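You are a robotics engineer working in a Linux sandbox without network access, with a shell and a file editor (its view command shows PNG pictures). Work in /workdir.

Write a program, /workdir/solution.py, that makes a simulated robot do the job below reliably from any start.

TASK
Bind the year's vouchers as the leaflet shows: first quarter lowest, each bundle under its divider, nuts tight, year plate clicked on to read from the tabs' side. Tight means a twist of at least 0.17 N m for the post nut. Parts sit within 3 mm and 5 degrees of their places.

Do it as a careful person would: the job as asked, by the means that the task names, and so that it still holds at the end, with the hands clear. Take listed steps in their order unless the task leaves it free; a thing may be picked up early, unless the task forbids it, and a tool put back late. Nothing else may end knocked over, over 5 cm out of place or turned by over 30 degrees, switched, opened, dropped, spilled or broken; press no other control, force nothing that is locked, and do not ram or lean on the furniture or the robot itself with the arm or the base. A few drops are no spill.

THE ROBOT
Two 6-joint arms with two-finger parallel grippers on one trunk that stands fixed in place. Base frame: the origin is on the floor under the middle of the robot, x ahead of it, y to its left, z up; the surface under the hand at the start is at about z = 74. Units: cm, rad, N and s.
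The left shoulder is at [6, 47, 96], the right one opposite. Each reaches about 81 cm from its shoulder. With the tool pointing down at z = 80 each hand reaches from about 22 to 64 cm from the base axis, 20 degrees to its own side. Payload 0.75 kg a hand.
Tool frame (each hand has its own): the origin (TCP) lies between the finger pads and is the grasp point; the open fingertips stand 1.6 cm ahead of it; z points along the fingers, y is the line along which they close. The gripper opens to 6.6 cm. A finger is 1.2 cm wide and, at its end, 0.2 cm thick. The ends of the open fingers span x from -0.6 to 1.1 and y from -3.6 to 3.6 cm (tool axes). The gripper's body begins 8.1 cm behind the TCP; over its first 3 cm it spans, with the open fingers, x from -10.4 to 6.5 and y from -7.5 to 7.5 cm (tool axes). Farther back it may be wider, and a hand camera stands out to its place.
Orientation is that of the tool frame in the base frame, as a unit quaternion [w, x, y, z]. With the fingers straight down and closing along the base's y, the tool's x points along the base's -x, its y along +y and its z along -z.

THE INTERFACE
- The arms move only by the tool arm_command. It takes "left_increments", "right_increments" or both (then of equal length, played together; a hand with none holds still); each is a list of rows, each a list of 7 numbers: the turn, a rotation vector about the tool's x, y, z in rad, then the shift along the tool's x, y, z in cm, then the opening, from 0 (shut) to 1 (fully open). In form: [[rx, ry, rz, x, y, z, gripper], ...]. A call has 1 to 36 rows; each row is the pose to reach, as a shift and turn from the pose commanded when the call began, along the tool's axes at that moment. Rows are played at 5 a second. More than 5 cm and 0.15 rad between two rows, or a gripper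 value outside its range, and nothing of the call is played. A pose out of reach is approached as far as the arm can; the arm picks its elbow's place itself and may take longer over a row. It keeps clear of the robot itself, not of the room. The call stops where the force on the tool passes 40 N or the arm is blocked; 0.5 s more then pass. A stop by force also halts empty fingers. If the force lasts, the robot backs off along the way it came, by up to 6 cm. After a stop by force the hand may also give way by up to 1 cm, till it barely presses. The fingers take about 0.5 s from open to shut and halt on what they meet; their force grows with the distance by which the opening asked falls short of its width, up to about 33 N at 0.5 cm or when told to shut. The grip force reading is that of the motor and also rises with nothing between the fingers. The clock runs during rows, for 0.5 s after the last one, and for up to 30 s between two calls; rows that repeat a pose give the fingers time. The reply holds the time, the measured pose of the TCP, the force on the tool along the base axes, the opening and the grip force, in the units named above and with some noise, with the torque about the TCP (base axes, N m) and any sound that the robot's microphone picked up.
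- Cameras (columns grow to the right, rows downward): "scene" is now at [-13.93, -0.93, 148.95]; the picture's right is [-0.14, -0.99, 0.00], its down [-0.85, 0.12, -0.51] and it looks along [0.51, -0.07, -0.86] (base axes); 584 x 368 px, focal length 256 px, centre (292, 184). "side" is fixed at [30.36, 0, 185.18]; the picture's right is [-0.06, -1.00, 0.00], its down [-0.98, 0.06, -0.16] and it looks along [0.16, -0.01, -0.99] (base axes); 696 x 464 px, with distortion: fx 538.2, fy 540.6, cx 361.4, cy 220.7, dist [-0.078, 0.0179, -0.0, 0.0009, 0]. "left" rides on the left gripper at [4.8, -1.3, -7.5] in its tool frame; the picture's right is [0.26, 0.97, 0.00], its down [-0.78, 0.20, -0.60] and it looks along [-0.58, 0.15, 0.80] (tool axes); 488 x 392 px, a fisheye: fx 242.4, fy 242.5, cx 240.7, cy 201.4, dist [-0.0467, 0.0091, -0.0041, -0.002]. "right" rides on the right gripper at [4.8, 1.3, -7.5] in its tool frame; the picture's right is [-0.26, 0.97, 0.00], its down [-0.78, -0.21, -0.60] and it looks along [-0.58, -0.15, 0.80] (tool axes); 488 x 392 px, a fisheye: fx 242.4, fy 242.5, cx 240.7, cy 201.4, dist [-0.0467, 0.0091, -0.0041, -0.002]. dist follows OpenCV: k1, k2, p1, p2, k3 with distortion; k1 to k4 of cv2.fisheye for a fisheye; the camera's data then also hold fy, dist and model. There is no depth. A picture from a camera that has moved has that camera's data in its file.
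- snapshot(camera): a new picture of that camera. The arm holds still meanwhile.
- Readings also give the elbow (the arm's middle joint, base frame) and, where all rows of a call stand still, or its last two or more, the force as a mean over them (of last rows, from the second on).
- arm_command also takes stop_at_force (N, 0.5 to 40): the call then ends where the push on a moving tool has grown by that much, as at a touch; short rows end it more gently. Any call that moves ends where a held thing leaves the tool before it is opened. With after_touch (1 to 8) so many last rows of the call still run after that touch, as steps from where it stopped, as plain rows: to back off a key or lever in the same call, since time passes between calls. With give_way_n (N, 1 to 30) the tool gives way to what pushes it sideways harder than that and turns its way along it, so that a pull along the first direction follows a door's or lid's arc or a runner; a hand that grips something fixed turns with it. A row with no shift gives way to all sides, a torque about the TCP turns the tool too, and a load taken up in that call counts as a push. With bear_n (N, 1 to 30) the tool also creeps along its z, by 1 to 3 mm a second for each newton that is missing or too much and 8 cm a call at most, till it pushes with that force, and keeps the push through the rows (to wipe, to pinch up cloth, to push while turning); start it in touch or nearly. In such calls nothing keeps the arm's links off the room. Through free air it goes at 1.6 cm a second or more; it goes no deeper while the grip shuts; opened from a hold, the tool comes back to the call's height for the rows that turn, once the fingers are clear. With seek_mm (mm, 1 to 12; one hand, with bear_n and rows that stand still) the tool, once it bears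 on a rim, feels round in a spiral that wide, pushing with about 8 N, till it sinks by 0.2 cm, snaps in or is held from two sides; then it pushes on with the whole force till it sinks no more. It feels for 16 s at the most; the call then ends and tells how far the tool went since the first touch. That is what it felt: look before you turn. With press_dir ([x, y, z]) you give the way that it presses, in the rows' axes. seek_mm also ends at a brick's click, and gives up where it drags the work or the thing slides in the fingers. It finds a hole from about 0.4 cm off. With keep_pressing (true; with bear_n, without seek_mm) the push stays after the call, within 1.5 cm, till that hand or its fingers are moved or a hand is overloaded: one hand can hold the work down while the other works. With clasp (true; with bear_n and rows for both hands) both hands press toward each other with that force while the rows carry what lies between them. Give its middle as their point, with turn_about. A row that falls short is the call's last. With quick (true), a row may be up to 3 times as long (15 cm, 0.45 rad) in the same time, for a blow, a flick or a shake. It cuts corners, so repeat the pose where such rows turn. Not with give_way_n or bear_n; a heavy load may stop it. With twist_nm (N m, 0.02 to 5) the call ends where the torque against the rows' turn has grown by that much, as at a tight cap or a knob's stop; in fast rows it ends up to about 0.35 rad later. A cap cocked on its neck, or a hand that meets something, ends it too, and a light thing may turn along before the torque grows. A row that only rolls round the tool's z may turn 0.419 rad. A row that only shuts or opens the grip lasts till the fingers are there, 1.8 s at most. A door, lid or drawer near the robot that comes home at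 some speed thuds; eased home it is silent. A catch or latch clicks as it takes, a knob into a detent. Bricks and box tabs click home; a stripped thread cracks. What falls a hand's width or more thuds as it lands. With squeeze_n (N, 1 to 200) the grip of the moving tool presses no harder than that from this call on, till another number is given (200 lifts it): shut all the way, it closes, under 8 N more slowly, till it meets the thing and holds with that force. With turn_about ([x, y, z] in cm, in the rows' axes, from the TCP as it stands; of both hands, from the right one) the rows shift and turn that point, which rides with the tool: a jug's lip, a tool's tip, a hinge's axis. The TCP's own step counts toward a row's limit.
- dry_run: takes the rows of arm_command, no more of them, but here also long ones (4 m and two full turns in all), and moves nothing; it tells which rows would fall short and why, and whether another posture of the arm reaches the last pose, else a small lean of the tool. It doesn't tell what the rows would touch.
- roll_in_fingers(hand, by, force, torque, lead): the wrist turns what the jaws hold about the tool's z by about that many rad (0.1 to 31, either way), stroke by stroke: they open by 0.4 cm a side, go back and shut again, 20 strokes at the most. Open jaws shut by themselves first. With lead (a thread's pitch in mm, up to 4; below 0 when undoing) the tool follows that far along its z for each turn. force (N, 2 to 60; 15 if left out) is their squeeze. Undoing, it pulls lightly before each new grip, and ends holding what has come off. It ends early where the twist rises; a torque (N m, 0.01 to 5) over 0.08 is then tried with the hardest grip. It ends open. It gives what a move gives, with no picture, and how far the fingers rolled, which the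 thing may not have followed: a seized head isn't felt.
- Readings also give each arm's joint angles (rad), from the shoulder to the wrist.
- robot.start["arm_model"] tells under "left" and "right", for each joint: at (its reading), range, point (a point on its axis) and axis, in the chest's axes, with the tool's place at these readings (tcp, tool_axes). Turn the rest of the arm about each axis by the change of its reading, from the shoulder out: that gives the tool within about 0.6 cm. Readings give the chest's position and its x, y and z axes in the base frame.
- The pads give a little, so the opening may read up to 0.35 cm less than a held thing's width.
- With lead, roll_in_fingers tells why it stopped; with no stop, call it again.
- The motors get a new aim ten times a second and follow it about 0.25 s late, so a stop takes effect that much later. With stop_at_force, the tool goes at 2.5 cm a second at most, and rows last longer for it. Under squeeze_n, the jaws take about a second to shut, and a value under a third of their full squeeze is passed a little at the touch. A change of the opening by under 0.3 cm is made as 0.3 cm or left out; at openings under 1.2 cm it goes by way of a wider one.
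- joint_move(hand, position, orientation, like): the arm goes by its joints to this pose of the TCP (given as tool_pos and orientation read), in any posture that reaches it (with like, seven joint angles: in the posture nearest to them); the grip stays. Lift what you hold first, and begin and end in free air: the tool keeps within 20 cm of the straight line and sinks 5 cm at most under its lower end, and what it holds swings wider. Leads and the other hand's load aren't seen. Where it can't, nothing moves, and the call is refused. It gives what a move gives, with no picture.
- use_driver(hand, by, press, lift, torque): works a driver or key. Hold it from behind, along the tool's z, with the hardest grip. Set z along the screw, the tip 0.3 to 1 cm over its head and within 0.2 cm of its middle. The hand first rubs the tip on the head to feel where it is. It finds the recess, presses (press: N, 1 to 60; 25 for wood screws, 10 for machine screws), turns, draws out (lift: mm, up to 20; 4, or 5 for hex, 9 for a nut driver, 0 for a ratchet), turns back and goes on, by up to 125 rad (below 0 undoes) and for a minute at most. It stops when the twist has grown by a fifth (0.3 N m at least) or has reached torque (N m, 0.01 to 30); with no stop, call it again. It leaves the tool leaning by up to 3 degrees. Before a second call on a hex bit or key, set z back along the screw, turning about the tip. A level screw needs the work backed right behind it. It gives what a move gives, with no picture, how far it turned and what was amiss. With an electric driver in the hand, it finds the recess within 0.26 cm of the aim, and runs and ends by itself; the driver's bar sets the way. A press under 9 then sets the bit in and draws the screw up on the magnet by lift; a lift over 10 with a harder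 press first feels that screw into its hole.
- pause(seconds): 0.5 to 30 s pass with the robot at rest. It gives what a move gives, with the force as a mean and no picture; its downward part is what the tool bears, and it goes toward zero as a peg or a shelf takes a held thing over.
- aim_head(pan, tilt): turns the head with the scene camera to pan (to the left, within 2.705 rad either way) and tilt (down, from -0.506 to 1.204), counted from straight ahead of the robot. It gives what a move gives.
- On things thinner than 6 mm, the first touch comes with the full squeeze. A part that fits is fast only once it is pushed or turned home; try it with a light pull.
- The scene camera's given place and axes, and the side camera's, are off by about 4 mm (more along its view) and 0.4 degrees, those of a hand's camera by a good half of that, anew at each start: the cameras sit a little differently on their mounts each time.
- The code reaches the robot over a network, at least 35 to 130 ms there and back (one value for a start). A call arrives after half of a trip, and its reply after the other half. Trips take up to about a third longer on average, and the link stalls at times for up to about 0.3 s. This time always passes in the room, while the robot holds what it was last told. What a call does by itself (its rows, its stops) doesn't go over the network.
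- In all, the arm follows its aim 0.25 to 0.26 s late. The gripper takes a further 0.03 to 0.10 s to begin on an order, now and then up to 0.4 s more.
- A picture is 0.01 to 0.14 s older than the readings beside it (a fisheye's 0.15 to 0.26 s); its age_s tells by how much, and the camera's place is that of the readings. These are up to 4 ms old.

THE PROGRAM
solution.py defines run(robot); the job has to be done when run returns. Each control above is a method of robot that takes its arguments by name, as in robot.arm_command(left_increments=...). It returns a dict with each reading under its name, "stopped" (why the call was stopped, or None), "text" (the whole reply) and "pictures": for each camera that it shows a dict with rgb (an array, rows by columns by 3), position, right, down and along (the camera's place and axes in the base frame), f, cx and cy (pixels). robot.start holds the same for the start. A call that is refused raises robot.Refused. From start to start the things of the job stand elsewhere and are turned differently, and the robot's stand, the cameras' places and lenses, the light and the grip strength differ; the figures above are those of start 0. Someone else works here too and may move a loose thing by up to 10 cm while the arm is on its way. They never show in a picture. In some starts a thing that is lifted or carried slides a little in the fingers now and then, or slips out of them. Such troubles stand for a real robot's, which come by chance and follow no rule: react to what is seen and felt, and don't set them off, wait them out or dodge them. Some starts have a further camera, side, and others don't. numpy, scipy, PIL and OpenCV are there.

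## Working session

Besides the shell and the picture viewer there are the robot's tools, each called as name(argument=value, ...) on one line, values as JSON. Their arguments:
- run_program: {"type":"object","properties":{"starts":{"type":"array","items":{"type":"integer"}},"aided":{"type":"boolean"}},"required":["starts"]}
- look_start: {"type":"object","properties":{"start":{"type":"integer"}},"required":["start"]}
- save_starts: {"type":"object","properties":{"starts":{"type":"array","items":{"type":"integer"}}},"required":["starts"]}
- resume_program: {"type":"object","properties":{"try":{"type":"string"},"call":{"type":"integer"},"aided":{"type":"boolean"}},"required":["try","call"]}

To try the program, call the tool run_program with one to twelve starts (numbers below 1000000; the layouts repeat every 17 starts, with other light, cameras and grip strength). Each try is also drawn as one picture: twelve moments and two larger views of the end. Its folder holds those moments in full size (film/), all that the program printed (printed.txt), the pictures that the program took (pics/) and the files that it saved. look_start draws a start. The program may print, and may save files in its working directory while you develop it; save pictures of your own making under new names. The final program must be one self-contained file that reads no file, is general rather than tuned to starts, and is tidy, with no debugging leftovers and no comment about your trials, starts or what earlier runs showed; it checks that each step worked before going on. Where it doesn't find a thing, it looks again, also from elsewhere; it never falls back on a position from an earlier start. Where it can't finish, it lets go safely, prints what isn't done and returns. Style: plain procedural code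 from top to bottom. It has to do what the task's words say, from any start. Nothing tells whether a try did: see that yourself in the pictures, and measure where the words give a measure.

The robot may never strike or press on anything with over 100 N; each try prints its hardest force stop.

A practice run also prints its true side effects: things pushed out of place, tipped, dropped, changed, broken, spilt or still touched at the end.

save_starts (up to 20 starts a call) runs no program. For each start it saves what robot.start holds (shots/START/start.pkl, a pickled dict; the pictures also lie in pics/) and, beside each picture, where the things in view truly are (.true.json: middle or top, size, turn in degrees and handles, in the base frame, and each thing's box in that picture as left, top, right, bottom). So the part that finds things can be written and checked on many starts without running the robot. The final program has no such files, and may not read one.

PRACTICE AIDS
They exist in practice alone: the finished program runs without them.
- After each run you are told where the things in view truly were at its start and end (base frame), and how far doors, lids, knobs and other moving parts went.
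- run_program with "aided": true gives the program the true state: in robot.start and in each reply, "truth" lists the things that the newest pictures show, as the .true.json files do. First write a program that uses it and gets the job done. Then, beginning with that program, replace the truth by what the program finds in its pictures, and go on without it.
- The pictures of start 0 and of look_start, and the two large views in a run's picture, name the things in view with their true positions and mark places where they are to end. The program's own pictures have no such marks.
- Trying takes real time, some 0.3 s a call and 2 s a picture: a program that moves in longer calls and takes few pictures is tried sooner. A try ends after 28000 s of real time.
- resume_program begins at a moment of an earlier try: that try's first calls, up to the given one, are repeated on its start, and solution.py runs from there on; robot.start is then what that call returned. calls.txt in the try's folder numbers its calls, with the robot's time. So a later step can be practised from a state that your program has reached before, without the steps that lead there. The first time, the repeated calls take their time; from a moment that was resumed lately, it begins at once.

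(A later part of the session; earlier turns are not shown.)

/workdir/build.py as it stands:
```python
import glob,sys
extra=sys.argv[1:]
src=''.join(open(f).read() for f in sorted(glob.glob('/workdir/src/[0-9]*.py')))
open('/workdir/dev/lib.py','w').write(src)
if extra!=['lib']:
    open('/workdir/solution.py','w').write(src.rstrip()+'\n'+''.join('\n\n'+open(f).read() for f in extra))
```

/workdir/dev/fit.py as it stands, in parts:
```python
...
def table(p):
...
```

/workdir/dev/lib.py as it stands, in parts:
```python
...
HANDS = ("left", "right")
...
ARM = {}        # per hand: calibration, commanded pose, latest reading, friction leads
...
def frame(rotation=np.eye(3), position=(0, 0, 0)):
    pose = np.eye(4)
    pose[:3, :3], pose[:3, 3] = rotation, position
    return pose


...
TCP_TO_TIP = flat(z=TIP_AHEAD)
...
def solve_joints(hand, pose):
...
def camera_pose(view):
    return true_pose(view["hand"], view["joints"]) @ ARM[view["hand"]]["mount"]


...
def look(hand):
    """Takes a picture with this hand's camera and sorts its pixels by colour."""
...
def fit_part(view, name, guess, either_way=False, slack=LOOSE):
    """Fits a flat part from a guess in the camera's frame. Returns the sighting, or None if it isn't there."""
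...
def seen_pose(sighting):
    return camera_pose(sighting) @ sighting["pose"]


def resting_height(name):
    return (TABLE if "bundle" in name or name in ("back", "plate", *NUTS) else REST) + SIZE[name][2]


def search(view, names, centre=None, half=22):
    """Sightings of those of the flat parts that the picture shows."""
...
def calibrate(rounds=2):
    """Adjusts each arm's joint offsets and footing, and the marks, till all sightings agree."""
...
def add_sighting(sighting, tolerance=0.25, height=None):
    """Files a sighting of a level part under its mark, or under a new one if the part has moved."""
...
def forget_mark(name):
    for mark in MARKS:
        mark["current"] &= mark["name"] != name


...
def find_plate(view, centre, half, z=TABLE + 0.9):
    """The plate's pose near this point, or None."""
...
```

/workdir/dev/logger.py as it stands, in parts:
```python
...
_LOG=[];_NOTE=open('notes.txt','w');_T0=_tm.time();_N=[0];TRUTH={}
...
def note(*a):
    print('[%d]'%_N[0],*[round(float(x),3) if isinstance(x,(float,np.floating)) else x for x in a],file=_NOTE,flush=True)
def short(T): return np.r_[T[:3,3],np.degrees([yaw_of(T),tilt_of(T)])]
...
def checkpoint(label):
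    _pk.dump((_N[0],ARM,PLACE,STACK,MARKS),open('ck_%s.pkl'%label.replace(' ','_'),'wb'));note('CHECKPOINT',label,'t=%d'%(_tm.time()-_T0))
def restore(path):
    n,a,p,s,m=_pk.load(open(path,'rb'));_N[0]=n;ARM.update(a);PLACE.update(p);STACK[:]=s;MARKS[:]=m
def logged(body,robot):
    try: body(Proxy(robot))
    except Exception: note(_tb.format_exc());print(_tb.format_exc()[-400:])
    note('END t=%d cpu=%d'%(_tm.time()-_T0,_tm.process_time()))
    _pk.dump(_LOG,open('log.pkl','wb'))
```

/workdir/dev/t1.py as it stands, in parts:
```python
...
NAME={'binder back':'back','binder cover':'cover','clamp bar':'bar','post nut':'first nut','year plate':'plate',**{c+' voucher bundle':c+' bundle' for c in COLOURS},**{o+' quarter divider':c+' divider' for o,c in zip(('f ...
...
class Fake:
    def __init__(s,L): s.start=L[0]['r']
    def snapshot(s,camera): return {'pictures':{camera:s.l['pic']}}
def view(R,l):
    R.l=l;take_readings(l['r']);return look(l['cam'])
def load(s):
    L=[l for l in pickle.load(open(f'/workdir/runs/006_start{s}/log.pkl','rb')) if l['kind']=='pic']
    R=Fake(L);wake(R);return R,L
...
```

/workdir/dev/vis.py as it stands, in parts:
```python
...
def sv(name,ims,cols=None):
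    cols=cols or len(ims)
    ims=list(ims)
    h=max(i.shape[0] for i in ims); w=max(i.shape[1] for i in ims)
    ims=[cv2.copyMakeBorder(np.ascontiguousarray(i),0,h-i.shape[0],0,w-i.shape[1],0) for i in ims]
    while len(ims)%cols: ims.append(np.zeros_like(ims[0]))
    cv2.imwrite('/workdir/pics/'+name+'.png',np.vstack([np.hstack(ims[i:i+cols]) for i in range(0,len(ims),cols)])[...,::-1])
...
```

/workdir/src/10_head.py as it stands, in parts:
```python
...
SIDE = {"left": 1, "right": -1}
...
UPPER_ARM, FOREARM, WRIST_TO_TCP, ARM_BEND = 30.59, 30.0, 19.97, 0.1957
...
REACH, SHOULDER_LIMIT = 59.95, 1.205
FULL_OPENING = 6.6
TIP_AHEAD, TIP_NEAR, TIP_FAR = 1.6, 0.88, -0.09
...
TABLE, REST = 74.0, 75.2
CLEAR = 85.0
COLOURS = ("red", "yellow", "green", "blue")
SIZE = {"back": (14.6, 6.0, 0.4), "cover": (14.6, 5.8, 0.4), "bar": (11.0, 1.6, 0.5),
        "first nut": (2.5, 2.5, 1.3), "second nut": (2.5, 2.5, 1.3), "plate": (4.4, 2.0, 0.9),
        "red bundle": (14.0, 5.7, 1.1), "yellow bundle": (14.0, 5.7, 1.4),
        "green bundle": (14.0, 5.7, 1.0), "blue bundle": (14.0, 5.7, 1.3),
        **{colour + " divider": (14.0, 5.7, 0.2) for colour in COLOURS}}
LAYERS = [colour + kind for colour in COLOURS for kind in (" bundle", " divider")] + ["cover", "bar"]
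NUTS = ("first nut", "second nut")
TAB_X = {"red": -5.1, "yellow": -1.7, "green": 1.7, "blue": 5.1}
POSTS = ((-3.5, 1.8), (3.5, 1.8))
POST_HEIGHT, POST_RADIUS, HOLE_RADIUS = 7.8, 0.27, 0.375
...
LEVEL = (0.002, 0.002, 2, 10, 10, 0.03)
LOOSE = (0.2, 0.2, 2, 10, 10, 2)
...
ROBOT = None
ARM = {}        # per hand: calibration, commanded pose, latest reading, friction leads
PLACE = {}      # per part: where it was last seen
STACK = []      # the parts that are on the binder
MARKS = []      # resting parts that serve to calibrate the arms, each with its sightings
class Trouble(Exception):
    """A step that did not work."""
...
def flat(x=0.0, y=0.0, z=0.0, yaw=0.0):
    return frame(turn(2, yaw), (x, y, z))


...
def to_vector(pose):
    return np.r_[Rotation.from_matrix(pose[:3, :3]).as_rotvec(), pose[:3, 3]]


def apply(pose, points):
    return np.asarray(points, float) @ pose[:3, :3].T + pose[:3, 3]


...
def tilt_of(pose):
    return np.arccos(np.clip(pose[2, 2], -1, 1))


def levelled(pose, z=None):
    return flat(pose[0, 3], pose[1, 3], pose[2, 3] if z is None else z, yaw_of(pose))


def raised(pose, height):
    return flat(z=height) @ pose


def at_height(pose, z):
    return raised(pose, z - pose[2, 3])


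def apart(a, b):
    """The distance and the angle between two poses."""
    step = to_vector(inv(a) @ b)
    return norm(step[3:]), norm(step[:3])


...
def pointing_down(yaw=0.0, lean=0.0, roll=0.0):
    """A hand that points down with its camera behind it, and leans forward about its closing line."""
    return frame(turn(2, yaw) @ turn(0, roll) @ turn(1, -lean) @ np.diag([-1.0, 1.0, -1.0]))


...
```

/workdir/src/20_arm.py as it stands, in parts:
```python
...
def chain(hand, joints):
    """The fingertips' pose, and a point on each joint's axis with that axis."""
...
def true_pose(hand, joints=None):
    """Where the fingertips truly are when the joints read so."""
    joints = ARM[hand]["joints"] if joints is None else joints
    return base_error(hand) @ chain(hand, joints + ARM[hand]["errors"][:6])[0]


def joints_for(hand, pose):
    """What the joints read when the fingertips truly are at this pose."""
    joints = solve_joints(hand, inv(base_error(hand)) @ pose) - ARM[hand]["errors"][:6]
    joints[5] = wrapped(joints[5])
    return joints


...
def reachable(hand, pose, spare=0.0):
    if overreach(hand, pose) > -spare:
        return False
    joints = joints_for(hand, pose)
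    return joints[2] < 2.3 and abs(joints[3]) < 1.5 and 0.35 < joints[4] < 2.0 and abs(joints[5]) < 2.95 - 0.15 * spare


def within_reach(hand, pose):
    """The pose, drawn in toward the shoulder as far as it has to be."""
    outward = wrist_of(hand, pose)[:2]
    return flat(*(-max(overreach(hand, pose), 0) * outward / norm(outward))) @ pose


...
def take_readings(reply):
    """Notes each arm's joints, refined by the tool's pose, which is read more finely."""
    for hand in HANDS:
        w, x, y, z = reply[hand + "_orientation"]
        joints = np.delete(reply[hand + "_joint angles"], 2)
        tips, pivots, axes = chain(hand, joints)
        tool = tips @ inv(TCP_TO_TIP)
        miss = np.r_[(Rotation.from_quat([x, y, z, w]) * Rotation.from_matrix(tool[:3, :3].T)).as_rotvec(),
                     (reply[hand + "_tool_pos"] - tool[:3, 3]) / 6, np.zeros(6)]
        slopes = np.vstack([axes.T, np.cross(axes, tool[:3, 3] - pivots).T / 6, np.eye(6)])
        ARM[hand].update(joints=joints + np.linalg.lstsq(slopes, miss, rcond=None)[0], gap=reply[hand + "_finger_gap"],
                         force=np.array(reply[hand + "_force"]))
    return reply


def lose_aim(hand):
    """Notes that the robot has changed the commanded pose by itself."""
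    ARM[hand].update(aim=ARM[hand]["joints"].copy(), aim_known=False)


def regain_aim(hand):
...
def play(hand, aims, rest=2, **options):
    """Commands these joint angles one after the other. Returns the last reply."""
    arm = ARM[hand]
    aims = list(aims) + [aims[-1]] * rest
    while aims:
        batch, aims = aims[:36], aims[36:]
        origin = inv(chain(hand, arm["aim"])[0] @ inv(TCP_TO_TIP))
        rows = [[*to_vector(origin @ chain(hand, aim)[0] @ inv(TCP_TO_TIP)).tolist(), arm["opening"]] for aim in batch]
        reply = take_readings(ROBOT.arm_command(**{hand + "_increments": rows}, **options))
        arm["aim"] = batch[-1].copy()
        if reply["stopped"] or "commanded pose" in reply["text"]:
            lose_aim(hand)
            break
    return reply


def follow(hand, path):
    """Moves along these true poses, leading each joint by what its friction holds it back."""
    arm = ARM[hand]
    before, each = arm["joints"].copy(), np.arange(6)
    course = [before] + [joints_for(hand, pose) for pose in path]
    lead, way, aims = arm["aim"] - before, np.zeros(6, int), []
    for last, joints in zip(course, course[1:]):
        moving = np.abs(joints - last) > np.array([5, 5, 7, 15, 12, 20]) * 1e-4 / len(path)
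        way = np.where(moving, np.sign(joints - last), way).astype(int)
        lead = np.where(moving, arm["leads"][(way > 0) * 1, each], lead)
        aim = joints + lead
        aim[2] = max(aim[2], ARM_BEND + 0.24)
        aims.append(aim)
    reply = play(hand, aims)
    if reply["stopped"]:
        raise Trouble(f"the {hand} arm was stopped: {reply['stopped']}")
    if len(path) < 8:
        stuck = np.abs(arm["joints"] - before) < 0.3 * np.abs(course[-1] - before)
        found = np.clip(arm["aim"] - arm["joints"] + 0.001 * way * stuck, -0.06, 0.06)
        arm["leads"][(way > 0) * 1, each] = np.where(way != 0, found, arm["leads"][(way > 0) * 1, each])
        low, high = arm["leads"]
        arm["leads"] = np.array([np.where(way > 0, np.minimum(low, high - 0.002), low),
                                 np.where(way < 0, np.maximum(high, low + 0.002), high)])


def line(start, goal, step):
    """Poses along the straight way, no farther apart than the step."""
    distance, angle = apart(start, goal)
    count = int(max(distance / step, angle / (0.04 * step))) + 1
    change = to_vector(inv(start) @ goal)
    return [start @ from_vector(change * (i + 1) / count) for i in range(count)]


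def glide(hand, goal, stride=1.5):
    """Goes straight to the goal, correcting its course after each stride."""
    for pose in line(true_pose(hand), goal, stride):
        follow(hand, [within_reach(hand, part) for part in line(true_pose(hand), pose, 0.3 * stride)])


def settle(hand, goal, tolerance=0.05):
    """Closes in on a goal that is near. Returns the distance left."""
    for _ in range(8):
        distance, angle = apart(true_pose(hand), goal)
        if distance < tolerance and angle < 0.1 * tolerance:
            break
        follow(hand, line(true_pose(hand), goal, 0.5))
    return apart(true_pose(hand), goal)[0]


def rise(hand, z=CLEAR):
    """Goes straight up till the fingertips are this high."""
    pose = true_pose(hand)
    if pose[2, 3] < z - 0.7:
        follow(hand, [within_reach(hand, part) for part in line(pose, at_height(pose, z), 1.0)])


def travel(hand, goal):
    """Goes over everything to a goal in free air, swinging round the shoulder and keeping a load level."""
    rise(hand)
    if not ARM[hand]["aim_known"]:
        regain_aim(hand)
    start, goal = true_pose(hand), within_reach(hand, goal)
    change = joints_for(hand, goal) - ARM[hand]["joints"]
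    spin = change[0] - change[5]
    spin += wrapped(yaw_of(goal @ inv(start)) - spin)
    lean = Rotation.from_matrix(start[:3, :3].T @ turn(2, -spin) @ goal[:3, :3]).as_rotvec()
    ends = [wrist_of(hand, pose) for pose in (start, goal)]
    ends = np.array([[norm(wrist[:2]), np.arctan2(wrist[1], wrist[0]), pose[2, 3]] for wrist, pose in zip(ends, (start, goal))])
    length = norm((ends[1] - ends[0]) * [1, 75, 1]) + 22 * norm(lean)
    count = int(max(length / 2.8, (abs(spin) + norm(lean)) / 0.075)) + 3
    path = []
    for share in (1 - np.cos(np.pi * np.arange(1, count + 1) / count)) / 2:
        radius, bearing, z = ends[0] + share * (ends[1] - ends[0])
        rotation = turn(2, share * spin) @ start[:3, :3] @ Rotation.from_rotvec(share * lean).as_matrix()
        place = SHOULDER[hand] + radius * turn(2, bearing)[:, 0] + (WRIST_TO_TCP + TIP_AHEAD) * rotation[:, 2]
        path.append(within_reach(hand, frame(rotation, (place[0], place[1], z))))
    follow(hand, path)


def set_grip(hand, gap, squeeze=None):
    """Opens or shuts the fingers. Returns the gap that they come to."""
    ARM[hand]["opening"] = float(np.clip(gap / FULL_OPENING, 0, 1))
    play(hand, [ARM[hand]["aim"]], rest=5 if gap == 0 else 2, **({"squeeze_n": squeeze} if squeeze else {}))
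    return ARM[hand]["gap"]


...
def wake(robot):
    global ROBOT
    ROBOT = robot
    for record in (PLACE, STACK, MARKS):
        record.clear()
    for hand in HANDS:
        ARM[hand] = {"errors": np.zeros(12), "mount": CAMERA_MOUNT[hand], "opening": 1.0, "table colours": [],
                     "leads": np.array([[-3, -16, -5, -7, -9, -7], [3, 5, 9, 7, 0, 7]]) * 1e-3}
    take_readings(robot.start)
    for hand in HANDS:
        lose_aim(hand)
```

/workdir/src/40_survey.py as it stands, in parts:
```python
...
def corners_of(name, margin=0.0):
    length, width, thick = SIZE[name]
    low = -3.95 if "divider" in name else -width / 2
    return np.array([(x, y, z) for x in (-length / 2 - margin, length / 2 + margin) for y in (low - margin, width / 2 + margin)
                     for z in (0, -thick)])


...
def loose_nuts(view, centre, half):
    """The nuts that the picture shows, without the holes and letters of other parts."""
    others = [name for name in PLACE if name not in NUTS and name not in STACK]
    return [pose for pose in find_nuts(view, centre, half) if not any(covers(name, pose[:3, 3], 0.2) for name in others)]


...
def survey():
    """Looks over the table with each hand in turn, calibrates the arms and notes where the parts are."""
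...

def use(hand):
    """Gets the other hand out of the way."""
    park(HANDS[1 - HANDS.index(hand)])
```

```bash
cd /workdir/dev; python3 - <<'E'
from t1 import *
L=pickle.load(open('../runs/010_start2/log.pkl','rb'))
n,a,p,s,m=pickle.load(open('../runs/007_start2/ck_survey.pkl','rb'));ARM.update(a)
np.set_printoptions(precision=3)
for e in (L[-1],L[5]):
  r=e['reply']
  for h in HANDS:
    w,x,y,z=r[h+'_orientation']
    print(h,r[h+'_joint angles'],solve_joints(h,frame(Rotation.from_quat([x,y,z,w]).as_matrix(),r[h+'_tool_pos'])@TCP_TO_TIP))
E
```

```text
left [1.066, 0.431, 0.0, 1.672, 0.312, 0.634, -0.742] [-1.067  0.43   1.675 -0.312  0.631  0.74 ]
right [-0.01, -0.344, 0.0, 2.271, 0.023, 1.208, 0.0] [-0.01  -0.344  2.271  0.024  1.207  0.001]
left [-0.002, -0.33, 0.0, 2.279, -0.049, 1.15, 0.014] [ 0.001 -0.33   2.281  0.05   1.15  -0.017]
right [1.121, 0.674, 0.0, 1.187, 0.009, 1.285, -0.449] [ 1.12   0.671  1.192  0.009  1.279 -0.448]
```

```bash
cd /workdir; python3 - <<'E'
s=open('src/20_arm.py').read()
s=s.replace('''joints = np.delete(reply[hand + "_joint angles"], 2)''','''joints = np.delete(reply[hand + "_joint angles"], 2) * np.where([1, 0, 0, 1, 0, 1], -SIDE[hand], 1)''')
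a=s.index('def follow');b=s.index('def line')
s=s[:a]+'''def follow(hand, path, **options):
    """Moves along these true poses, keeping the lead that the command needs over the soft joints."""
    arm = ARM[hand]
    lead = np.clip(arm["aim"] - arm["joints"], -0.05, 0.05)
    return play(hand, [joints_for(hand, within_reach(hand, pose)) + lead for pose in path], **options)


'''+s[b:]
a=s.index('def glide');b=s.index('def travel')
s=s[:a]+'''def glide(hand, goal, stride=1.5):
    """Goes straight to the goal, correcting its course after each stride."""
    for pose in line(true_pose(hand), goal, stride):
        follow(hand, line(true_pose(hand), pose, 0.3 * stride))


def settle(hand, goal, tolerance=0.1):
    """Comes down on a near goal again and again, so that friction acts alike each time, till it is met."""
    arm = ARM[hand]
    follow(hand, line(true_pose(hand), raised(goal, 1.5), 1.5) + [raised(goal, z) for z in (0.9, 0.4, 0.15, 0)])
    for attempt in range(14):
        pose = true_pose(hand)
        swing, shift = to_vector(goal @ inv(pose))[:3], goal[:3, 3] - pose[:3, 3]
        if norm(shift[:2]) + 2 * abs(swing[2]) < tolerance * (1 + attempt / 14) and abs(shift[2]) < 0.1 + tolerance / 2 and norm(swing) < 0.02:
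            return
        swing[:2] *= norm(swing[:2]) > 0.012
        gain, aim = 1.0 if attempt < 2 else 0.6, chain(hand, arm["aim"])[0]
        aim = solve_joints(hand, frame(Rotation.from_rotvec(gain * swing).as_matrix() @ aim[:3, :3], aim[:3, 3] + gain * shift))
        play(hand, [aim + share * BACK_OFF for share in (0.6, 1, 1, 0.7, 0.4, 0.2, 0.1, 0)])
    if apart(true_pose(hand), goal)[0] > 0.2 + 2 * tolerance:
        raise Trouble(f"the {hand} hand does not come to its place")


def rise(hand, z=CLEAR):
    """Goes straight up till the fingertips are this high."""
    for _ in range(3):
        pose = true_pose(hand)
        if pose[2, 3] < z - 0.7:
            follow(hand, line(pose, at_height(pose, z), 1.0))


'''+s[b:]
s=s.replace('''    aims = list(aims) + [aims[-1]] * rest
''','''    aims = [np.maximum(aim, (-9, -9, ARM_BEND + 0.24, -9, -9, -9)) for aim in list(aims) + [aims[-1]] * rest]
''')
s=s.replace('''            lose_aim(hand)
            break
    return reply''','''            lose_aim(hand)
            if reply["stopped"] and not {"stop_at_force", "twist_nm"} & set(options):
                raise Trouble(f"the {hand} arm was stopped: {reply['stopped']}")
            break
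    return reply''')
s=s.replace('''"table colours": [],
                     "leads": np.array([[-3, -16, -5, -7, -9, -7], [3, 5, 9, 7, 0, 7]]) * 1e-3}''','''"table colours": []}''')
s=s.replace("path.append(within_reach(hand, frame(rotation, (place[0], place[1], z))))","path.append(frame(rotation, (place[0], place[1], z)))")
s=s.replace("(PLACE, STACK, MARKS)","(PLACE, RESTS, STACK, MARKS)")
open('src/20_arm.py','w').write(s)
s=open('src/10_head.py').read()
s=s.replace("FULL_OPENING = 6.6","BACK_OFF = np.array([0.01, -0.024, -0.022, 0.0, 0.046, 0.02])\nFULL_OPENING = 6.6")
s=s.replace("CLEAR = 85.0","CLEAR = 86.0")
s=s.replace("STACK = [] ","RESTS = []      # where cards lay on their rests\nSTACK = [] ")
s=s.replace("latest reading, friction leads","latest reading")
open('src/10_head.py','w').write(s)
s=open('src/40_survey.py').read()
s=s.replace('''

def use(hand)''','''    RESTS.extend(at_height(PLACE[name], REST) for name in PLACE if resting_height(name) - SIZE[name][2] > TABLE + 0.5)


def use(hand)''')
s+='''

def sight(view, name, half=14):
    """Where the picture shows a resting part, at or around its last place. None if it doesn't."""
    last = PLACE[name]
    if name == "plate":
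        return find_plate(view, last[:2, 3], half, last[2, 3])
    if name in NUTS:
        twin = PLACE.get(NUTS[1 - NUTS.index(name)], np.eye(4))
        nuts = [pose for pose in loose_nuts(view, last[:2, 3], half) if norm((pose - twin)[:2, 3]) > 1.5]
        return min(nuts, key=lambda pose: apart(pose, last)[0], default=None)
    sighting = fit_part(view, name, inv(camera_pose(view)) @ last, True, LEVEL if name == "bar" else LOOSE)
    sighting = sighting or search(view, [name], last[:2, 3], half).get(name)
    if sighting is None:
        return None
    if name != "bar" and tilt_of(seen_pose(sighting)) < 0.04 and sighting["found"] > 0.85:
        add_sighting(sighting)
        calibrate()
    pose = seen_pose(sighting)
    return levelled(pose) if tilt_of(pose) < 0.04 else pose
'''
open('src/40_survey.py','w').write(s)
s=open('dev/logger.py').read()
s=s.replace("(_N[0],ARM,PLACE,STACK,MARKS)","(_N[0],ARM,PLACE,STACK,MARKS,RESTS)").replace("n,a,p,s,m=","n,a,p,s,m,r=").replace("MARKS[:]=m","MARKS[:]=m;RESTS[:]=r")
open('dev/logger.py','w').write(s)
E
cat > src/50_plan.py <<'E'

# ---------------------------------------------------------------- planning grips

def hand_points(gap):
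    points = [(x, y, -9.7) for x in np.linspace(-10.4, 6.5, 13) for y in np.linspace(-7.5, 7.5, 11)]
    for back in np.arange(0, 9.7, 0.6):
        thick = np.interp(back, (0, 2.9, 3.0, 6.5), (0.23, 1.4, 2.3, 3.6))
        points += [(x, side * (gap / 2 + y), -back) for side in (1, -1) for y in (0, thick / 2, thick)
                   for x in np.linspace(TIP_FAR - 0.36 * back, TIP_NEAR + 0.22 * back, 2 + int(back / 1.5))]
    return np.array(points)


def gap_to_box(points, pose, low, high):
    """How far the points stay from a box that reaches from its pose down to the table."""
    local = apply(inv(pose), points)
    return np.c_[low - local[:, :2], local[:, :2] - high, local[:, 2]].max(1).min()


def room(points, ignore):
    """How far the points stay from the leaflet, the robot's stand, the posts and the parts."""
    x, y, z = points.T
    gaps = [np.maximum(72.0 + 0.2 * (z - TABLE) - x, np.abs(y) - 30).min(), np.maximum(x - 18.5, z - 79.5).min()]
    for name in set(PLACE) - set(ignore) - set(STACK):
        corners = corners_of(name)[:, :2]
        gaps.append(gap_to_box(points, PLACE[name], corners.min(0), corners.max(0)))
    if "back" not in ignore:
        gaps += [gap_to_box(points, PLACE["back"] @ flat(*post, POST_HEIGHT), -0.7, 0.7) for post in POSTS]
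        gaps.append(gap_to_box(points, PLACE["back"] @ flat(z=stack_height()), (-7.3, -4), (7.3, 3)))
    return min(gaps)


def stack_height():
    return sum(SIZE[name][2] for name in STACK if name in LAYERS)


def footprint(name, margin):
    length, width, _ = SIZE[name]
    return np.array([(x, y, -9) for x in np.linspace(-1, 1, int(length) + 4) * (length / 2 + 0.6 * margin)
                     for y in np.linspace(-1, 1, int(width) + 4) * (width / 2 + margin)])


def free_room(name, pose, ignore=()):
    """How much room is left round a part, with space for the fingers, if it is put down there."""
    points = apply(pose, footprint(name, 2.2))
    return min([room(points, (name, *ignore))] + [gap_to_box(points, rest, (-5, -5), (5, 5)) for rest in RESTS])


def grips(name):
    """The ways to take a part: a cost, the hand's pose in the part's frame, and the width between the fingers."""
    length, width, thick = SIZE[name]
    depth = thick - 0.3 if "bundle" in name else {"back": 0.4, "cover": 0.6, "bar": 0.4, "plate": 0.6}.get(name, 0.55)
    offsets, yaws = (0,), (0, np.pi)
    if name in NUTS:
        depth, yaws = 0.9, np.arange(16) * np.pi / 8
    elif name == "plate":
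        yaws = np.arange(4) * np.pi / 2
    elif "divider" in name:
        offsets = [x for x in (0, -1.1, 1.1, -2, 2) if abs(x - TAB_X[name.split()[0]]) > 2.7]
    else:
        offsets = (0, -1, 1, -2, 2) + (-3.2, 3.2) * ("bundle" in name)
    for lean in (0, 0.15, 0.3, 0.45, 0.6, 0.72):
        for yaw in yaws:
            across = abs(np.sin(yaw)) > 0.5 and name == "plate"
            for offset in offsets:
                middle = 0.0 if name in NUTS and lean == 0 else (TIP_NEAR + TIP_FAR) / 2
                grip = flat(offset, 0, 0.48 * np.sin(lean) - depth, yaw) @ pointing_down(0, lean) @ flat(x=-middle)
                yield lean + 0.12 * abs(offset) + 0.2 * across, grip, length if across else width


def opening_for(width):
    return min(width + 1.8, FULL_OPENING)


def pickups(name, pose):
    """The grips with which a hand can take the part from this pose, the best first."""
    options = []
    for cost, grip, width in grips(name):
        for hand in HANDS:
            if reachable(hand, pose @ grip, 0.4) and reachable(hand, raised(pose @ grip, 3.5), 0.4):
                spare = room(apply(pose @ grip, hand_points(opening_for(width))), [name])
                if spare > 0.05:
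                    twist = abs(joints_for(hand, pose @ grip)[5])
                    options.append((cost + max(0.6 - spare, 0) + 0.02 * twist, hand, grip, width))
    return [option[1:] for option in sorted(options, key=lambda option: option[0])]


def can_place(hand, grip, goal, height):
    return reachable(hand, goal @ grip, 0.5) and reachable(hand, at_height(goal @ grip, height), 0.5)
E
cat > src/60_handle.py <<'E'

# ---------------------------------------------------------------- taking and putting down

def squeeze_for(name):
    return 8 if "divider" in name else 20


def held_pose(view, name, guess):
    """Where the picture shows a held part, in the hand's frame. None if it doesn't."""
    mount = ARM[view["hand"]]["mount"]
    sighting = fit_part(view, name, inv(mount) @ guess)
    return sighting and mount @ sighting["pose"]


def take(hand, name, grip, width):
    """Takes a part up, after two looks at it. Returns False if it has to be planned anew."""
    use(hand)
    travel(hand, at_height(PLACE[name] @ grip, CLEAR))
    set_grip(hand, opening_for(width))
    for height in (None, 2.0):
        if height:
            follow(hand, line(true_pose(hand), raised(PLACE[name] @ grip, height + 0.7), 1.5))
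        last, pose = PLACE[name], sight(look(hand), name)
        if pose is None:
            raise Trouble(f"the {name} is not where it was")
        PLACE[name] = pose
        if apart(last, pose)[0] > 1.2 or (apart(last, pose)[1] > 0.15 and name not in NUTS):
            return False
    goal = PLACE[name] @ grip
    settle(hand, at_height(goal, PLACE[name][2, 3] + 0.6))
    glide(hand, goal)
    gap = set_grip(hand, 0, squeeze_for(name))
    if not width - 0.6 < gap < width + 0.3:
        set_grip(hand, opening_for(width))
        raise Trouble(f"the fingers missed the {name}")
    ARM[hand]["held"] = inv(true_pose(hand)) @ PLACE[name]
    forget_mark(name)
    rise(hand)
    return True


def put_down(hand, name, goal):
    arm = ARM[hand]
    pose = goal @ inv(arm["held"])
    travel(hand, at_height(pose, CLEAR))
    follow(hand, line(true_pose(hand), raised(pose, 2.5), 1.5))
    settle(hand, raised(pose, 0.8), 0.25)
    glide(hand, raised(pose, -0.1))
    set_grip(hand, opening_for(arm["gap"]))
    PLACE[name] = goal
    rise(hand)


def binder_places():
    """Places for the binder that both hands reach pointing down, the best first, each with what lies in the way."""
    places = []
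    for x in np.arange(26.5, 37, 1.5):
        for y in np.arange(-9, 8, 1.5):
            for slant in (0, -0.25, 0.25):
                pose = flat(x, y, TABLE + 0.4, np.pi / 2 + slant)
                if all(reachable(hand, flat(x, y + 2 * shift, 87) @ pointing_down(), 0.5) for hand in HANDS for shift in (-1, 1)):
                    blockers = [name for name in PLACE if name != "back" and free_room("back", pose, set(PLACE) - {name}) < 0.2]
                    if free_room("back", pose, PLACE) >= 0.2:
                        cost = len(blockers) + 0.01 * np.hypot(x - 29, y + 1) + 0.3 * abs(slant) - 0.1 * min(free_room("back", pose, blockers), 2)
                        places.append((cost, pose, blockers))
    return [place[1:] for place in sorted(places, key=lambda place: place[0])]
E
cat > dev/exp3.py <<'E'
def tr(n):
    t=TRUTH.get(n);return t and (t['centre'],t['yaw'],t['tilt'])
def body(robot):
    wake(robot)
    survey();checkpoint('survey')
    places=binder_places();note([(short(p),b) for p,b in places[:3]])
    goal=places[0][0]
    hand,grip,width=next(o for o in pickups('back',PLACE['back']) if can_place(o[0],o[1],goal,CLEAR))
    note(hand,to_vector(grip))
    note(take(hand,'back',grip,width),ARM[hand]['gap'])
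    v=look(hand);h=held_pose(v,'back',ARM[hand]['held']);note('held',None if h is None else to_vector(inv(ARM[hand]['held'])@h),tr('back'))
    put_down(hand,'back',goal)
    travel(hand,raised(true_pose(hand),3))
    p=sight(look(hand),'back');note('back',short(p),tr('back'));PLACE['back']=p
    checkpoint('binder')
    global squeeze_for
    for name,sq in (('red bundle',20),('red divider',5),('blue divider',12),('green divider',33),('cover',33),('yellow divider',8)):
        squeeze_for=lambda n:sq
        o=pickups(name,PLACE[name])
        if not o: note('no grip',name);continue
        hand,grip,width=o[0];note(name,hand,to_vector(grip),tr(name))
        try:
            note(take(hand,name,grip,width),ARM[hand]['gap'],_LOG[-1]['reply'].get(hand+'_grasp_force'))
            v=look(hand);h=held_pose(v,name,ARM[hand]['held']);note('held',None if h is None else to_vector(inv(ARM[hand]['held'])@h),tr(name))
            put_down(hand,name,PLACE[name]);look(hand);note(tr(name))
        except Trouble as e: note('TROUBLE',e);rise(hand)
def run(robot): logged(body,robot)
E
python3 build.py dev/logger.py dev/exp3.py
```

```text
(no output)
```

run_program(starts=[2,9], aided=true)

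```text
start 2: the program ran to its end; ended at 351 s after 178 calls; force stops 0; side effects: none; picture: runs/011_start2/film.png
truly, at the start (base frame, cm): binder back middle [43.3, 7.8, 78.1], turned 46.0 degrees; red voucher bundle middle [40.1, -32.7, 74.5], turned -159.0 degrees; first quarter divider middle [42.5, 36.2, 75.3], turned 178.0 degrees; yellow voucher bundle middle [44.1, -8.9, 74.7], turned -24.0 degrees; second quarter divider middle [65.0, 24.5, 75.3], turned 179.0 degrees; green voucher bundle middle [60.8, -3.3, 74.5], turned 17.0 degrees; third quarter divider middle [42.2, 26.0, 75.3], turned 178.0 degrees; blue voucher bundle middle [63.4, 8.1, 74.6], turned 169.0 degrees; fourth quarter divider middle [42.8, 46.4, 75.3], turned 178.0 degrees; binder cover middle [65.2, 33.9, 75.6], turned 179.0 degrees; clamp bar middle [65.3, 41.1, 75.4], turned 179.0 degrees; post nut middle [68.3, -21.7, 74.6], turned -167.0 degrees; post nut middle [45.3, -20.8, 74.6], turned 55.0 degrees; year plate middle [60.8, -35.7, 74.4], turned -126.0 degrees; long card rest middle [42.5, 35.6, 74.6], turned -92.0 degrees; short card rest middle [65.1, 30.9, 74.6], turned -91.0 degrees
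truly, at the end (base frame, cm): binder back middle [28.5, -1.4, 78.1], turned 89.0 degrees; red voucher bundle middle [40.0, -32.7, 74.5], turned -159.0 degrees; first quarter divider middle [42.5, 36.0, 75.3], turned 178.0 degrees; yellow voucher bundle middle [44.1, -8.9, 74.7], turned -24.0 degrees; second quarter divider middle [64.8, 24.7, 75.3], turned 178.0 degrees; green voucher bundle middle [60.8, -3.3, 74.5], turned 17.0 degrees; third quarter divider middle [42.2, 25.9, 75.3], turned 178.0 degrees; blue voucher bundle middle [63.4, 8.1, 74.6], turned 169.0 degrees; fourth quarter divider middle [43.0, 46.5, 75.3], turned 178.0 degrees; binder cover middle [65.3, 33.9, 75.6], turned 179.0 degrees; clamp bar middle [65.3, 41.2, 75.4], turned 178.0 degrees; post nut middle [68.3, -21.7, 74.6], turned -167.0 degrees; post nut middle [45.3, -20.8, 74.6], turned 55.0 degrees; year plate middle [60.8, -35.7, 74.4], turned -126.0 degrees; short card rest middle [65.0, 31.0, 74.6], turned -92.0 degrees; long card rest middle [42.5, 35.6, 74.6], turned -92.0 degrees

start 9: the program ran to its end; ended at 308 s after 155 calls; force stops 0; side effects: none; picture: runs/011_start9/film.png
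truly, at the start (base frame, cm): binder back middle [42.2, -10.1, 78.1], turned 169.0 degrees; red voucher bundle middle [45.6, -44.3, 74.5], turned -3.0 degrees; first quarter divider middle [45.5, 14.0, 75.3], turned 168.0 degrees; yellow voucher bundle middle [59.9, -18.0, 74.7], turned 1.0 degrees; second quarter divider middle [64.6, 7.4, 75.3], turned -179.0 degrees; green voucher bundle middle [62.4, -45.6, 74.5], turned -165.0 degrees; third quarter divider middle [43.4, 4.0, 75.3], turned 168.0 degrees; blue voucher bundle middle [42.5, -32.2, 74.6], turned -1.0 degrees; fourth quarter divider middle [47.7, 24.0, 75.3], turned 168.0 degrees; binder cover middle [64.4, 16.8, 75.6], turned -179.0 degrees; clamp bar middle [64.3, 24.0, 75.4], turned -179.0 degrees; post nut middle [77.1, -45.7, 74.6], turned 158.0 degrees; post nut middle [57.0, -26.0, 74.6], turned -161.0 degrees; year plate middle [66.6, -55.8, 74.4], turned -160.0 degrees; long card rest middle [45.4, 13.5, 74.6], turned -102.0 degrees; short card rest middle [64.5, 13.8, 74.6], turned -89.0 degrees
truly, at the end (base frame, cm): binder back middle [27.8, -1.7, 78.1], turned 90.0 degrees; red voucher bundle middle [45.6, -44.4, 74.5], turned -4.0 degrees; first quarter divider middle [45.3, 14.0, 75.3], turned 167.0 degrees; yellow voucher bundle middle [59.9, -18.0, 74.7], turned 1.0 degrees; second quarter divider middle [64.6, 7.4, 75.3], turned -179.0 degrees; green voucher bundle middle [62.4, -45.6, 74.5], turned -165.0 degrees; third quarter divider middle [43.4, 4.2, 75.3], turned 168.0 degrees; blue voucher bundle middle [42.5, -32.2, 74.6], turned -1.0 degrees; fourth quarter divider middle [47.6, 24.0, 75.3], turned 167.0 degrees; binder cover middle [64.4, 16.9, 75.6], turned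 -179.0 degrees; clamp bar middle [64.3, 24.0, 75.4], turned -179.0 degrees; post nut middle [77.1, -45.7, 74.6], turned 158.0 degrees; post nut middle [57.0, -26.0, 74.6], turned -161.0 degrees; year plate middle [66.6, -55.8, 74.4], turned -160.0 degrees; short card rest middle [64.5, 13.8, 74.6], turned -89.0 degrees; long card rest middle [45.4, 13.4, 74.6], turned -102.0 degrees
```

```bash
cd /workdir; cat runs/011*/notes.txt | cut -c1-220
```

```text
[32] CHECKPOINT survey t=58
[32] [(array([28. , -1.5, 74.4, 90. ,  0. ]), []), (array([28. ,  0. , 74.4, 90. ,  0. ]), []), (array([28. , -3. , 74.4, 90. ,  0. ]), [])]
[32] left [ 3.14 -0.    0.   -0.4   0.   -0.4 ]
[47] True 5.98
[48] held [ 0.   -0.    0.   -0.03 -0.01  0.01] ([42.8, 8.2, 90.2], 46.0, 3)
[57] back [27.96 -1.53 74.53 89.68  0.  ] ([28.5, -1.4, 78.1], 89.0, 0)
[57] CHECKPOINT binder t=109
[57] red bundle right [ 3.14 -0.    0.   -0.4   0.   -0.8 ] ([40.1, -32.7, 74.5], -159.0, 0)
[69] True 5.63 18.4
[70] held [ 0.    0.01  0.   -0.09 -0.01 -0.  ] ([39.8, -32.8, 86.3], -159.0, 1)
[78] ([40.0, -32.7, 74.5], -159.0, 0)
[78] red divider left [ 3.14 -0.    0.   -0.4   0.   -0.55] ([42.5, 36.2, 75.3], 178.0, 0)
[92] True 5.64 6.7
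[93] held [0.   0.01 0.   0.06 0.07 0.02] ([41.9, 36.3, 86.5], 178.0, 1)
[101] ([42.5, 36.0, 75.3], 178.0, 0)
[101] blue divider left [ 3.14 -0.    0.   -0.4   0.   -0.55] ([42.8, 46.4, 75.3], 178.0, 0)
[111] True 5.64 9.8
[112] held [ 0.01  0.01 -0.01 -0.11 -0.11  0.03] ([42.6, 46.6, 86.6], 178.0, 1)
[120] ([43.0, 46.5, 75.3], 178.0, 0)
[120] green divider left [ 3.14 -0.    0.   -1.5   0.   -0.55] ([42.2, 26.0, 75.3], 178.0, 0)
[132] True 5.58 32.4
[133] held [ 0.    0.   -0.    0.    0.09  0.  ] ([41.6, 26.1, 86.5], 178.0, 2)
[141] ([42.2, 25.9, 75.3], 178.0, 0)
[141] cover left [-3.13  0.    0.24 -0.39  0.   -0.47] ([65.2, 33.9, 75.6], 179.0, 0)
[151] True 5.68 32.9
[152] held [ 0.   -0.    0.   -0.02  0.02  0.  ] ([64.8, 34.2, 86.4], 179.0, 2)
[160] ([65.4, 33.8, 75.6], 179.0, 0)
[160] yellow divider left [-3.13  0.    0.24  0.71  0.   -0.42] ([65.0, 24.5, 75.3], 179.0, 0)
[170] True 5.64 8.1
[171] held [ 0.    0.   -0.01 -0.04 -0.12  0.22] ([64.5, 24.8, 86.7], 178.0, 1)
[178] ([64.8, 24.7, 75.3], 178.0, 0)
[178] END t=319 cpu=13
[32] CHECKPOINT survey t=63
[32] [(array([28. , -1.5, 74.4, 90. ,  0. ]), []), (array([28. ,  0. , 74.4, 90. ,  0. ]), []), (array([28. , -3. , 74.4, 90. ,  0. ]), [])]
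[32] right [ 3.14 -0.    0.   -0.4   0.   -0.4 ]
[45] True 5.98
[46] held [-0.01  0.01  0.   -0.01 -0.02  0.  ] ([41.7, -10.5, 90.0], 169.0, 2)
[55] back [27.93 -1.6  74.75 89.78  3.85] ([27.8, -1.7, 78.1], 90.0, 0)
[55] CHECKPOINT binder t=108
[55] red bundle right [ 0.    3.14  0.    0.4   0.   -0.8 ] ([45.6, -44.3, 74.5], -3.0, 0)
[66] True 5.63 18.8
[67] held [ 0.   -0.    0.   -0.   -0.    0.05] ([45.0, -44.3, 86.4], -3.0, 2)
[75] ([45.6, -44.4, 74.5], -4.0, 0)
[75] red divider left [ 3.14 -0.    0.   -0.4   0.   -0.55] ([45.5, 14.0, 75.3], 168.0, 0)
[86] True 5.65 6.9
[87] held [ 0.    0.02  0.   -0.    0.11  0.04] ([45.1, 14.4, 86.7], 168.0, 1)
[95] ([45.3, 14.0, 75.3], 167.0, 0)
[95] blue divider left [ 3.14 -0.    0.   -0.4   0.   -0.55] ([47.7, 24.0, 75.3], 168.0, 0)
[107] True 5.63 9.5
[108] held [ 0.01  0.02  0.   -0.03  0.04  0.02] ([47.3, 24.1, 86.5], 167.0, 1)
[116] ([47.6, 24.0, 75.3], 167.0, 0)
[116] green divider left [ 3.14 -0.    0.   -1.5   0.   -0.55] ([43.4, 4.0, 75.3], 168.0, 0)
[126] True 5.59 33.2
[127] held [ 0.    0.01  0.   -0.01 -0.03 -0.01] ([43.0, 4.4, 86.1], 167.0, 2)
[136] ([43.4, 4.2, 75.3], 168.0, 0)
[136] cover left [-3.06  0.    0.7  -0.36  0.   -0.22] ([64.4, 16.8, 75.6], -179.0, 0)
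[146] True 5.68 33.0
[147] held [ 0.01  0.01 -0.   -0.16 -0.08  0.  ] ([63.9, 17.2, 86.3], -179.0, 2)
[155] ([64.4, 16.9, 75.6], -179.0, 0)
[155] no grip yellow divider
[155] END t=292 cpu=17
```

```bash
cd /workdir/dev; cat > rp.py <<'E'
from t1 import *
import glob
def loadlog(pat):
    d=sorted(glob.glob('/workdir/runs/'+pat))[-1]
    return pickle.load(open(d+'/log.pkl','rb'))
class Rep:
    def snapshot(s,camera): return {'pictures':{camera:s.p}}
def at(L,n):
    e=next(e for e in L if e['n']==n and 'pic' in e)
    a,p,s=pickle.loads(e['state'])[:3];ARM.update(a);PLACE.clear();PLACE.update(p);STACK[:]=s
    R=Rep();R.p=dict(e['pic']);R.p['rgb']=cv2.imdecode(R.p['rgb'],1);lib.ROBOT=R
    v=look(e['args']['camera']);v['truth']={NAME.get(t['name'],t['name']):t for t in e['reply'].get('truth',[])};v['n']=n
    return v
def pics(L): return [(e['n'],e['where'][-4:-1]) for e in L if 'pic' in e]
def show(v,sc=1): 
    im=np.ascontiguousarray((255*(v['rgb']/255)**.7).astype(np.uint8)[::-1,::-1]);im=cv2.resize(im,None,fx=sc,fy=sc,interpolation=cv2.INTER_AREA if sc<1 else cv2.INTER_CUBIC)
    cv2.putText(im,str(v['n']),(3,14),0,.5,(255,255,0),1);return im
E
python3 - <<'E'
from rp import *
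L=loadlog('011_start2');sv('a',[show(at(L,n)) for n in (70,133,152)])
E
```

```text
(no output)
```

View /workdir/pics/a.png

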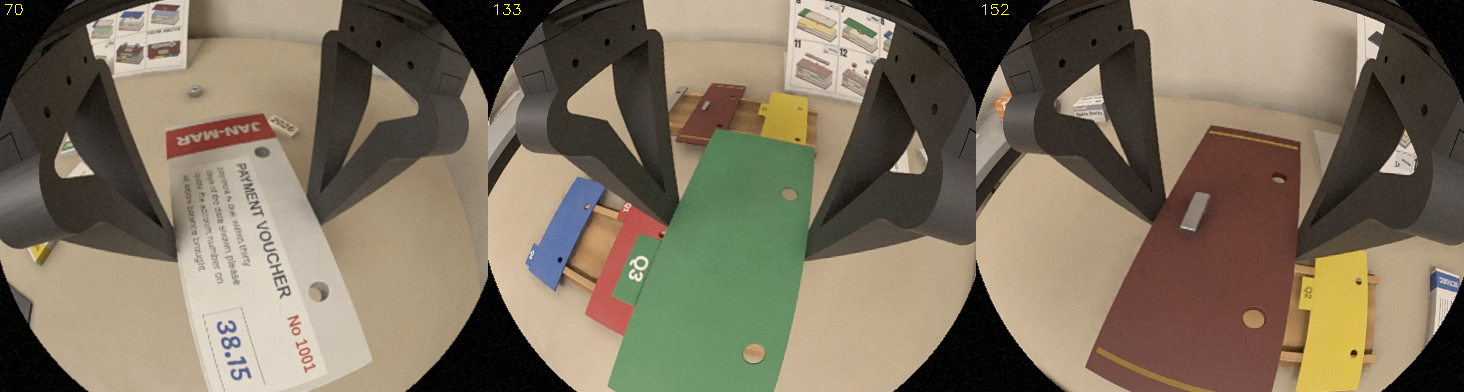

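```bash
cd /workdir; cat > dev/exp4.py <<'E'
def tr(n):
    t=TRUTH.get(n);return t and (t['centre'],t['yaw'],t['tilt'])
def body(robot):
    wake(robot)
    restore('/workdir/runs/011_start2/ck_binder.pkl')
    B={}
    for hand in HANDS:
        use(hand);set_grip(hand,6.6);travel(hand,at_height(PLACE['back'],86)@flat(-2*SIDE[hand],0,0,np.pi*(hand=='right'))@flat(yaw=np.pi)@pointing_down())
        B[hand]=sight(look(hand),'back');note(hand,short(B[hand]),tr('back'))
    PLACE['bar']=flat(64.65,41.4,75.7,np.radians(179))
    for name in LAYERS:
        seat=flat(0,1.8*(name=='bar'),stack_height()+SIZE[name][2])
        o=[x for x in pickups(name,PLACE[name]) if can_place(x[0],x[1],PLACE['back']@seat,CLEAR)]
        if not o: note('no grip',name);continue
        hand,grip,width=o[0];note(name,hand,to_vector(grip));arm=ARM[hand]
        if not take(hand,name,grip,width): take(hand,name,grip,width)
        back=B[hand];top=back@flat(0,1.8*(name=='bar'),POST_HEIGHT+SIZE[name][2])
        eye=(inv(arm['held'])@arm['mount'])[:3,3];note('eye',eye)
        for tag,dy in (('A',-4.5 if eye[1]>0 else -7),('B',8 if eye[1]<0 else 10)):
            travel(hand,top@flat(-eye[0]+1.5*np.sign(eye[0]),dy,3.5)@inv(arm['held']));v=look(hand);note(tag)
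        h=held_pose(v,name,arm['held']);note('held',None if h is None else to_vector(inv(arm['held'])@h))
        if h is not None: arm['held']=h
        n0=_N[0];g=raised(top,.3)@inv(arm['held'])
        follow(hand,line(true_pose(hand),raised(g,2),1.5));settle(hand,g,.05)
        note('settled',_N[0]-n0,to_vector(inv(top)@true_pose(hand)@arm['held'])*[57,57,57,10,10,10])
        v=look(hand);h=held_pose(v,name,arm['held']);note('C held',None if h is None else to_vector(inv(arm['held'])@h)*[57,57,57,10,10,10],tr(name))
        follow(hand,line(true_pose(hand),raised(g,-1.3),.4))
        note('in',to_vector(inv(top)@true_pose(hand)@arm['held'])*[57,57,57,10,10,10],arm['force'])
        v=look(hand);h=held_pose(v,name,arm['held']);note('D held',None if h is None else to_vector(inv(arm['held'])@h)*[57,57,57,10,10,10],tr(name))
        if h is None or apart(h,arm['held'])[0]>.3 or apart(h,arm['held'])[1]>.06: note('FAILED');rise(hand);return
        end=back@seat@inv(arm['held']);end=at_height(end,max(end[2,3],back[2,3]+stack_height()+.05))
        glide(hand,end)
        note('down',to_vector(inv(back@seat)@true_pose(hand)@arm['held'])*[57,57,57,10,10,10],arm['force'])
        set_grip(hand,opening_for(width));STACK.append(name);rise(hand,84);look(hand);note('E',tr(name),tr('back'))
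        checkpoint(name)
def run(robot): logged(body,robot)
E
python3 build.py dev/logger.py dev/exp4.py
```

```text
(no output)
```

resume_program(try="011_start2", call=57, aided=true)

```text
start 2: the program ran to its end; ended at 375 s after 113 calls; force stops 0; side effects: ledger wad is still touched; picture: runs/012_start2/film.png
truly, at the start (base frame, cm): binder back middle [43.3, 7.8, 78.1], turned 46.0 degrees; red voucher bundle middle [40.1, -32.7, 74.5], turned -159.0 degrees; first quarter divider middle [42.5, 36.2, 75.3], turned 178.0 degrees; yellow voucher bundle middle [44.1, -8.9, 74.7], turned -24.0 degrees; second quarter divider middle [65.0, 24.5, 75.3], turned 179.0 degrees; green voucher bundle middle [60.8, -3.3, 74.5], turned 17.0 degrees; third quarter divider middle [42.2, 26.0, 75.3], turned 178.0 degrees; blue voucher bundle middle [63.4, 8.1, 74.6], turned 169.0 degrees; fourth quarter divider middle [42.8, 46.4, 75.3], turned 178.0 degrees; binder cover middle [65.2, 33.9, 75.6], turned 179.0 degrees; clamp bar middle [65.3, 41.1, 75.4], turned 179.0 degrees; post nut middle [68.3, -21.7, 74.6], turned -167.0 degrees; post nut middle [45.3, -20.8, 74.6], turned 55.0 degrees; year plate middle [60.8, -35.7, 74.4], turned -126.0 degrees; long card rest middle [42.5, 35.6, 74.6], turned -92.0 degrees; short card rest middle [65.1, 30.9, 74.6], turned -91.0 degrees
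truly, at the end (base frame, cm): binder back middle [28.5, -1.7, 78.1], turned 89.0 degrees; red voucher bundle middle [28.5, -1.6, 75.0], turned 90.0 degrees; first quarter divider middle [28.9, -1.6, 75.7], turned 89.0 degrees; yellow voucher bundle middle [28.0, -1.9, 82.0], turned 89.0 degrees; second quarter divider middle [65.0, 24.5, 75.3], turned 179.0 degrees; green voucher bundle middle [60.8, -3.3, 74.5], turned 17.0 degrees; third quarter divider middle [42.2, 26.0, 75.3], turned 178.0 degrees; blue voucher bundle middle [63.4, 8.1, 74.6], turned 169.0 degrees; fourth quarter divider middle [42.8, 46.4, 75.3], turned 178.0 degrees; binder cover middle [65.2, 33.9, 75.6], turned 179.0 degrees; clamp bar middle [65.3, 41.1, 75.4], turned 179.0 degrees; post nut middle [68.3, -21.7, 74.6], turned -167.0 degrees; post nut middle [45.3, -20.8, 74.6], turned 55.0 degrees; year plate middle [60.8, -35.7, 74.4], turned -126.0 degrees; long card rest middle [42.5, 35.6, 74.6], turned -92.0 degrees; short card rest middle [65.1, 30.9, 74.6], turned -91.0 degrees
e "solution.py", line 272, in follow
    return play(hand, [joints_for(hand, within_reach(hand, pose)) + lead for pose in path], **options)
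  File "solution.py", line 263, in play
    raise Trouble(f"the {hand} arm was stopped: {reply['stopped']}")
<run_path>.Trouble: the right arm was stopped: stopped in row 6 (right hand): the held thing left the tool; the commanded pose is now the measured one
```

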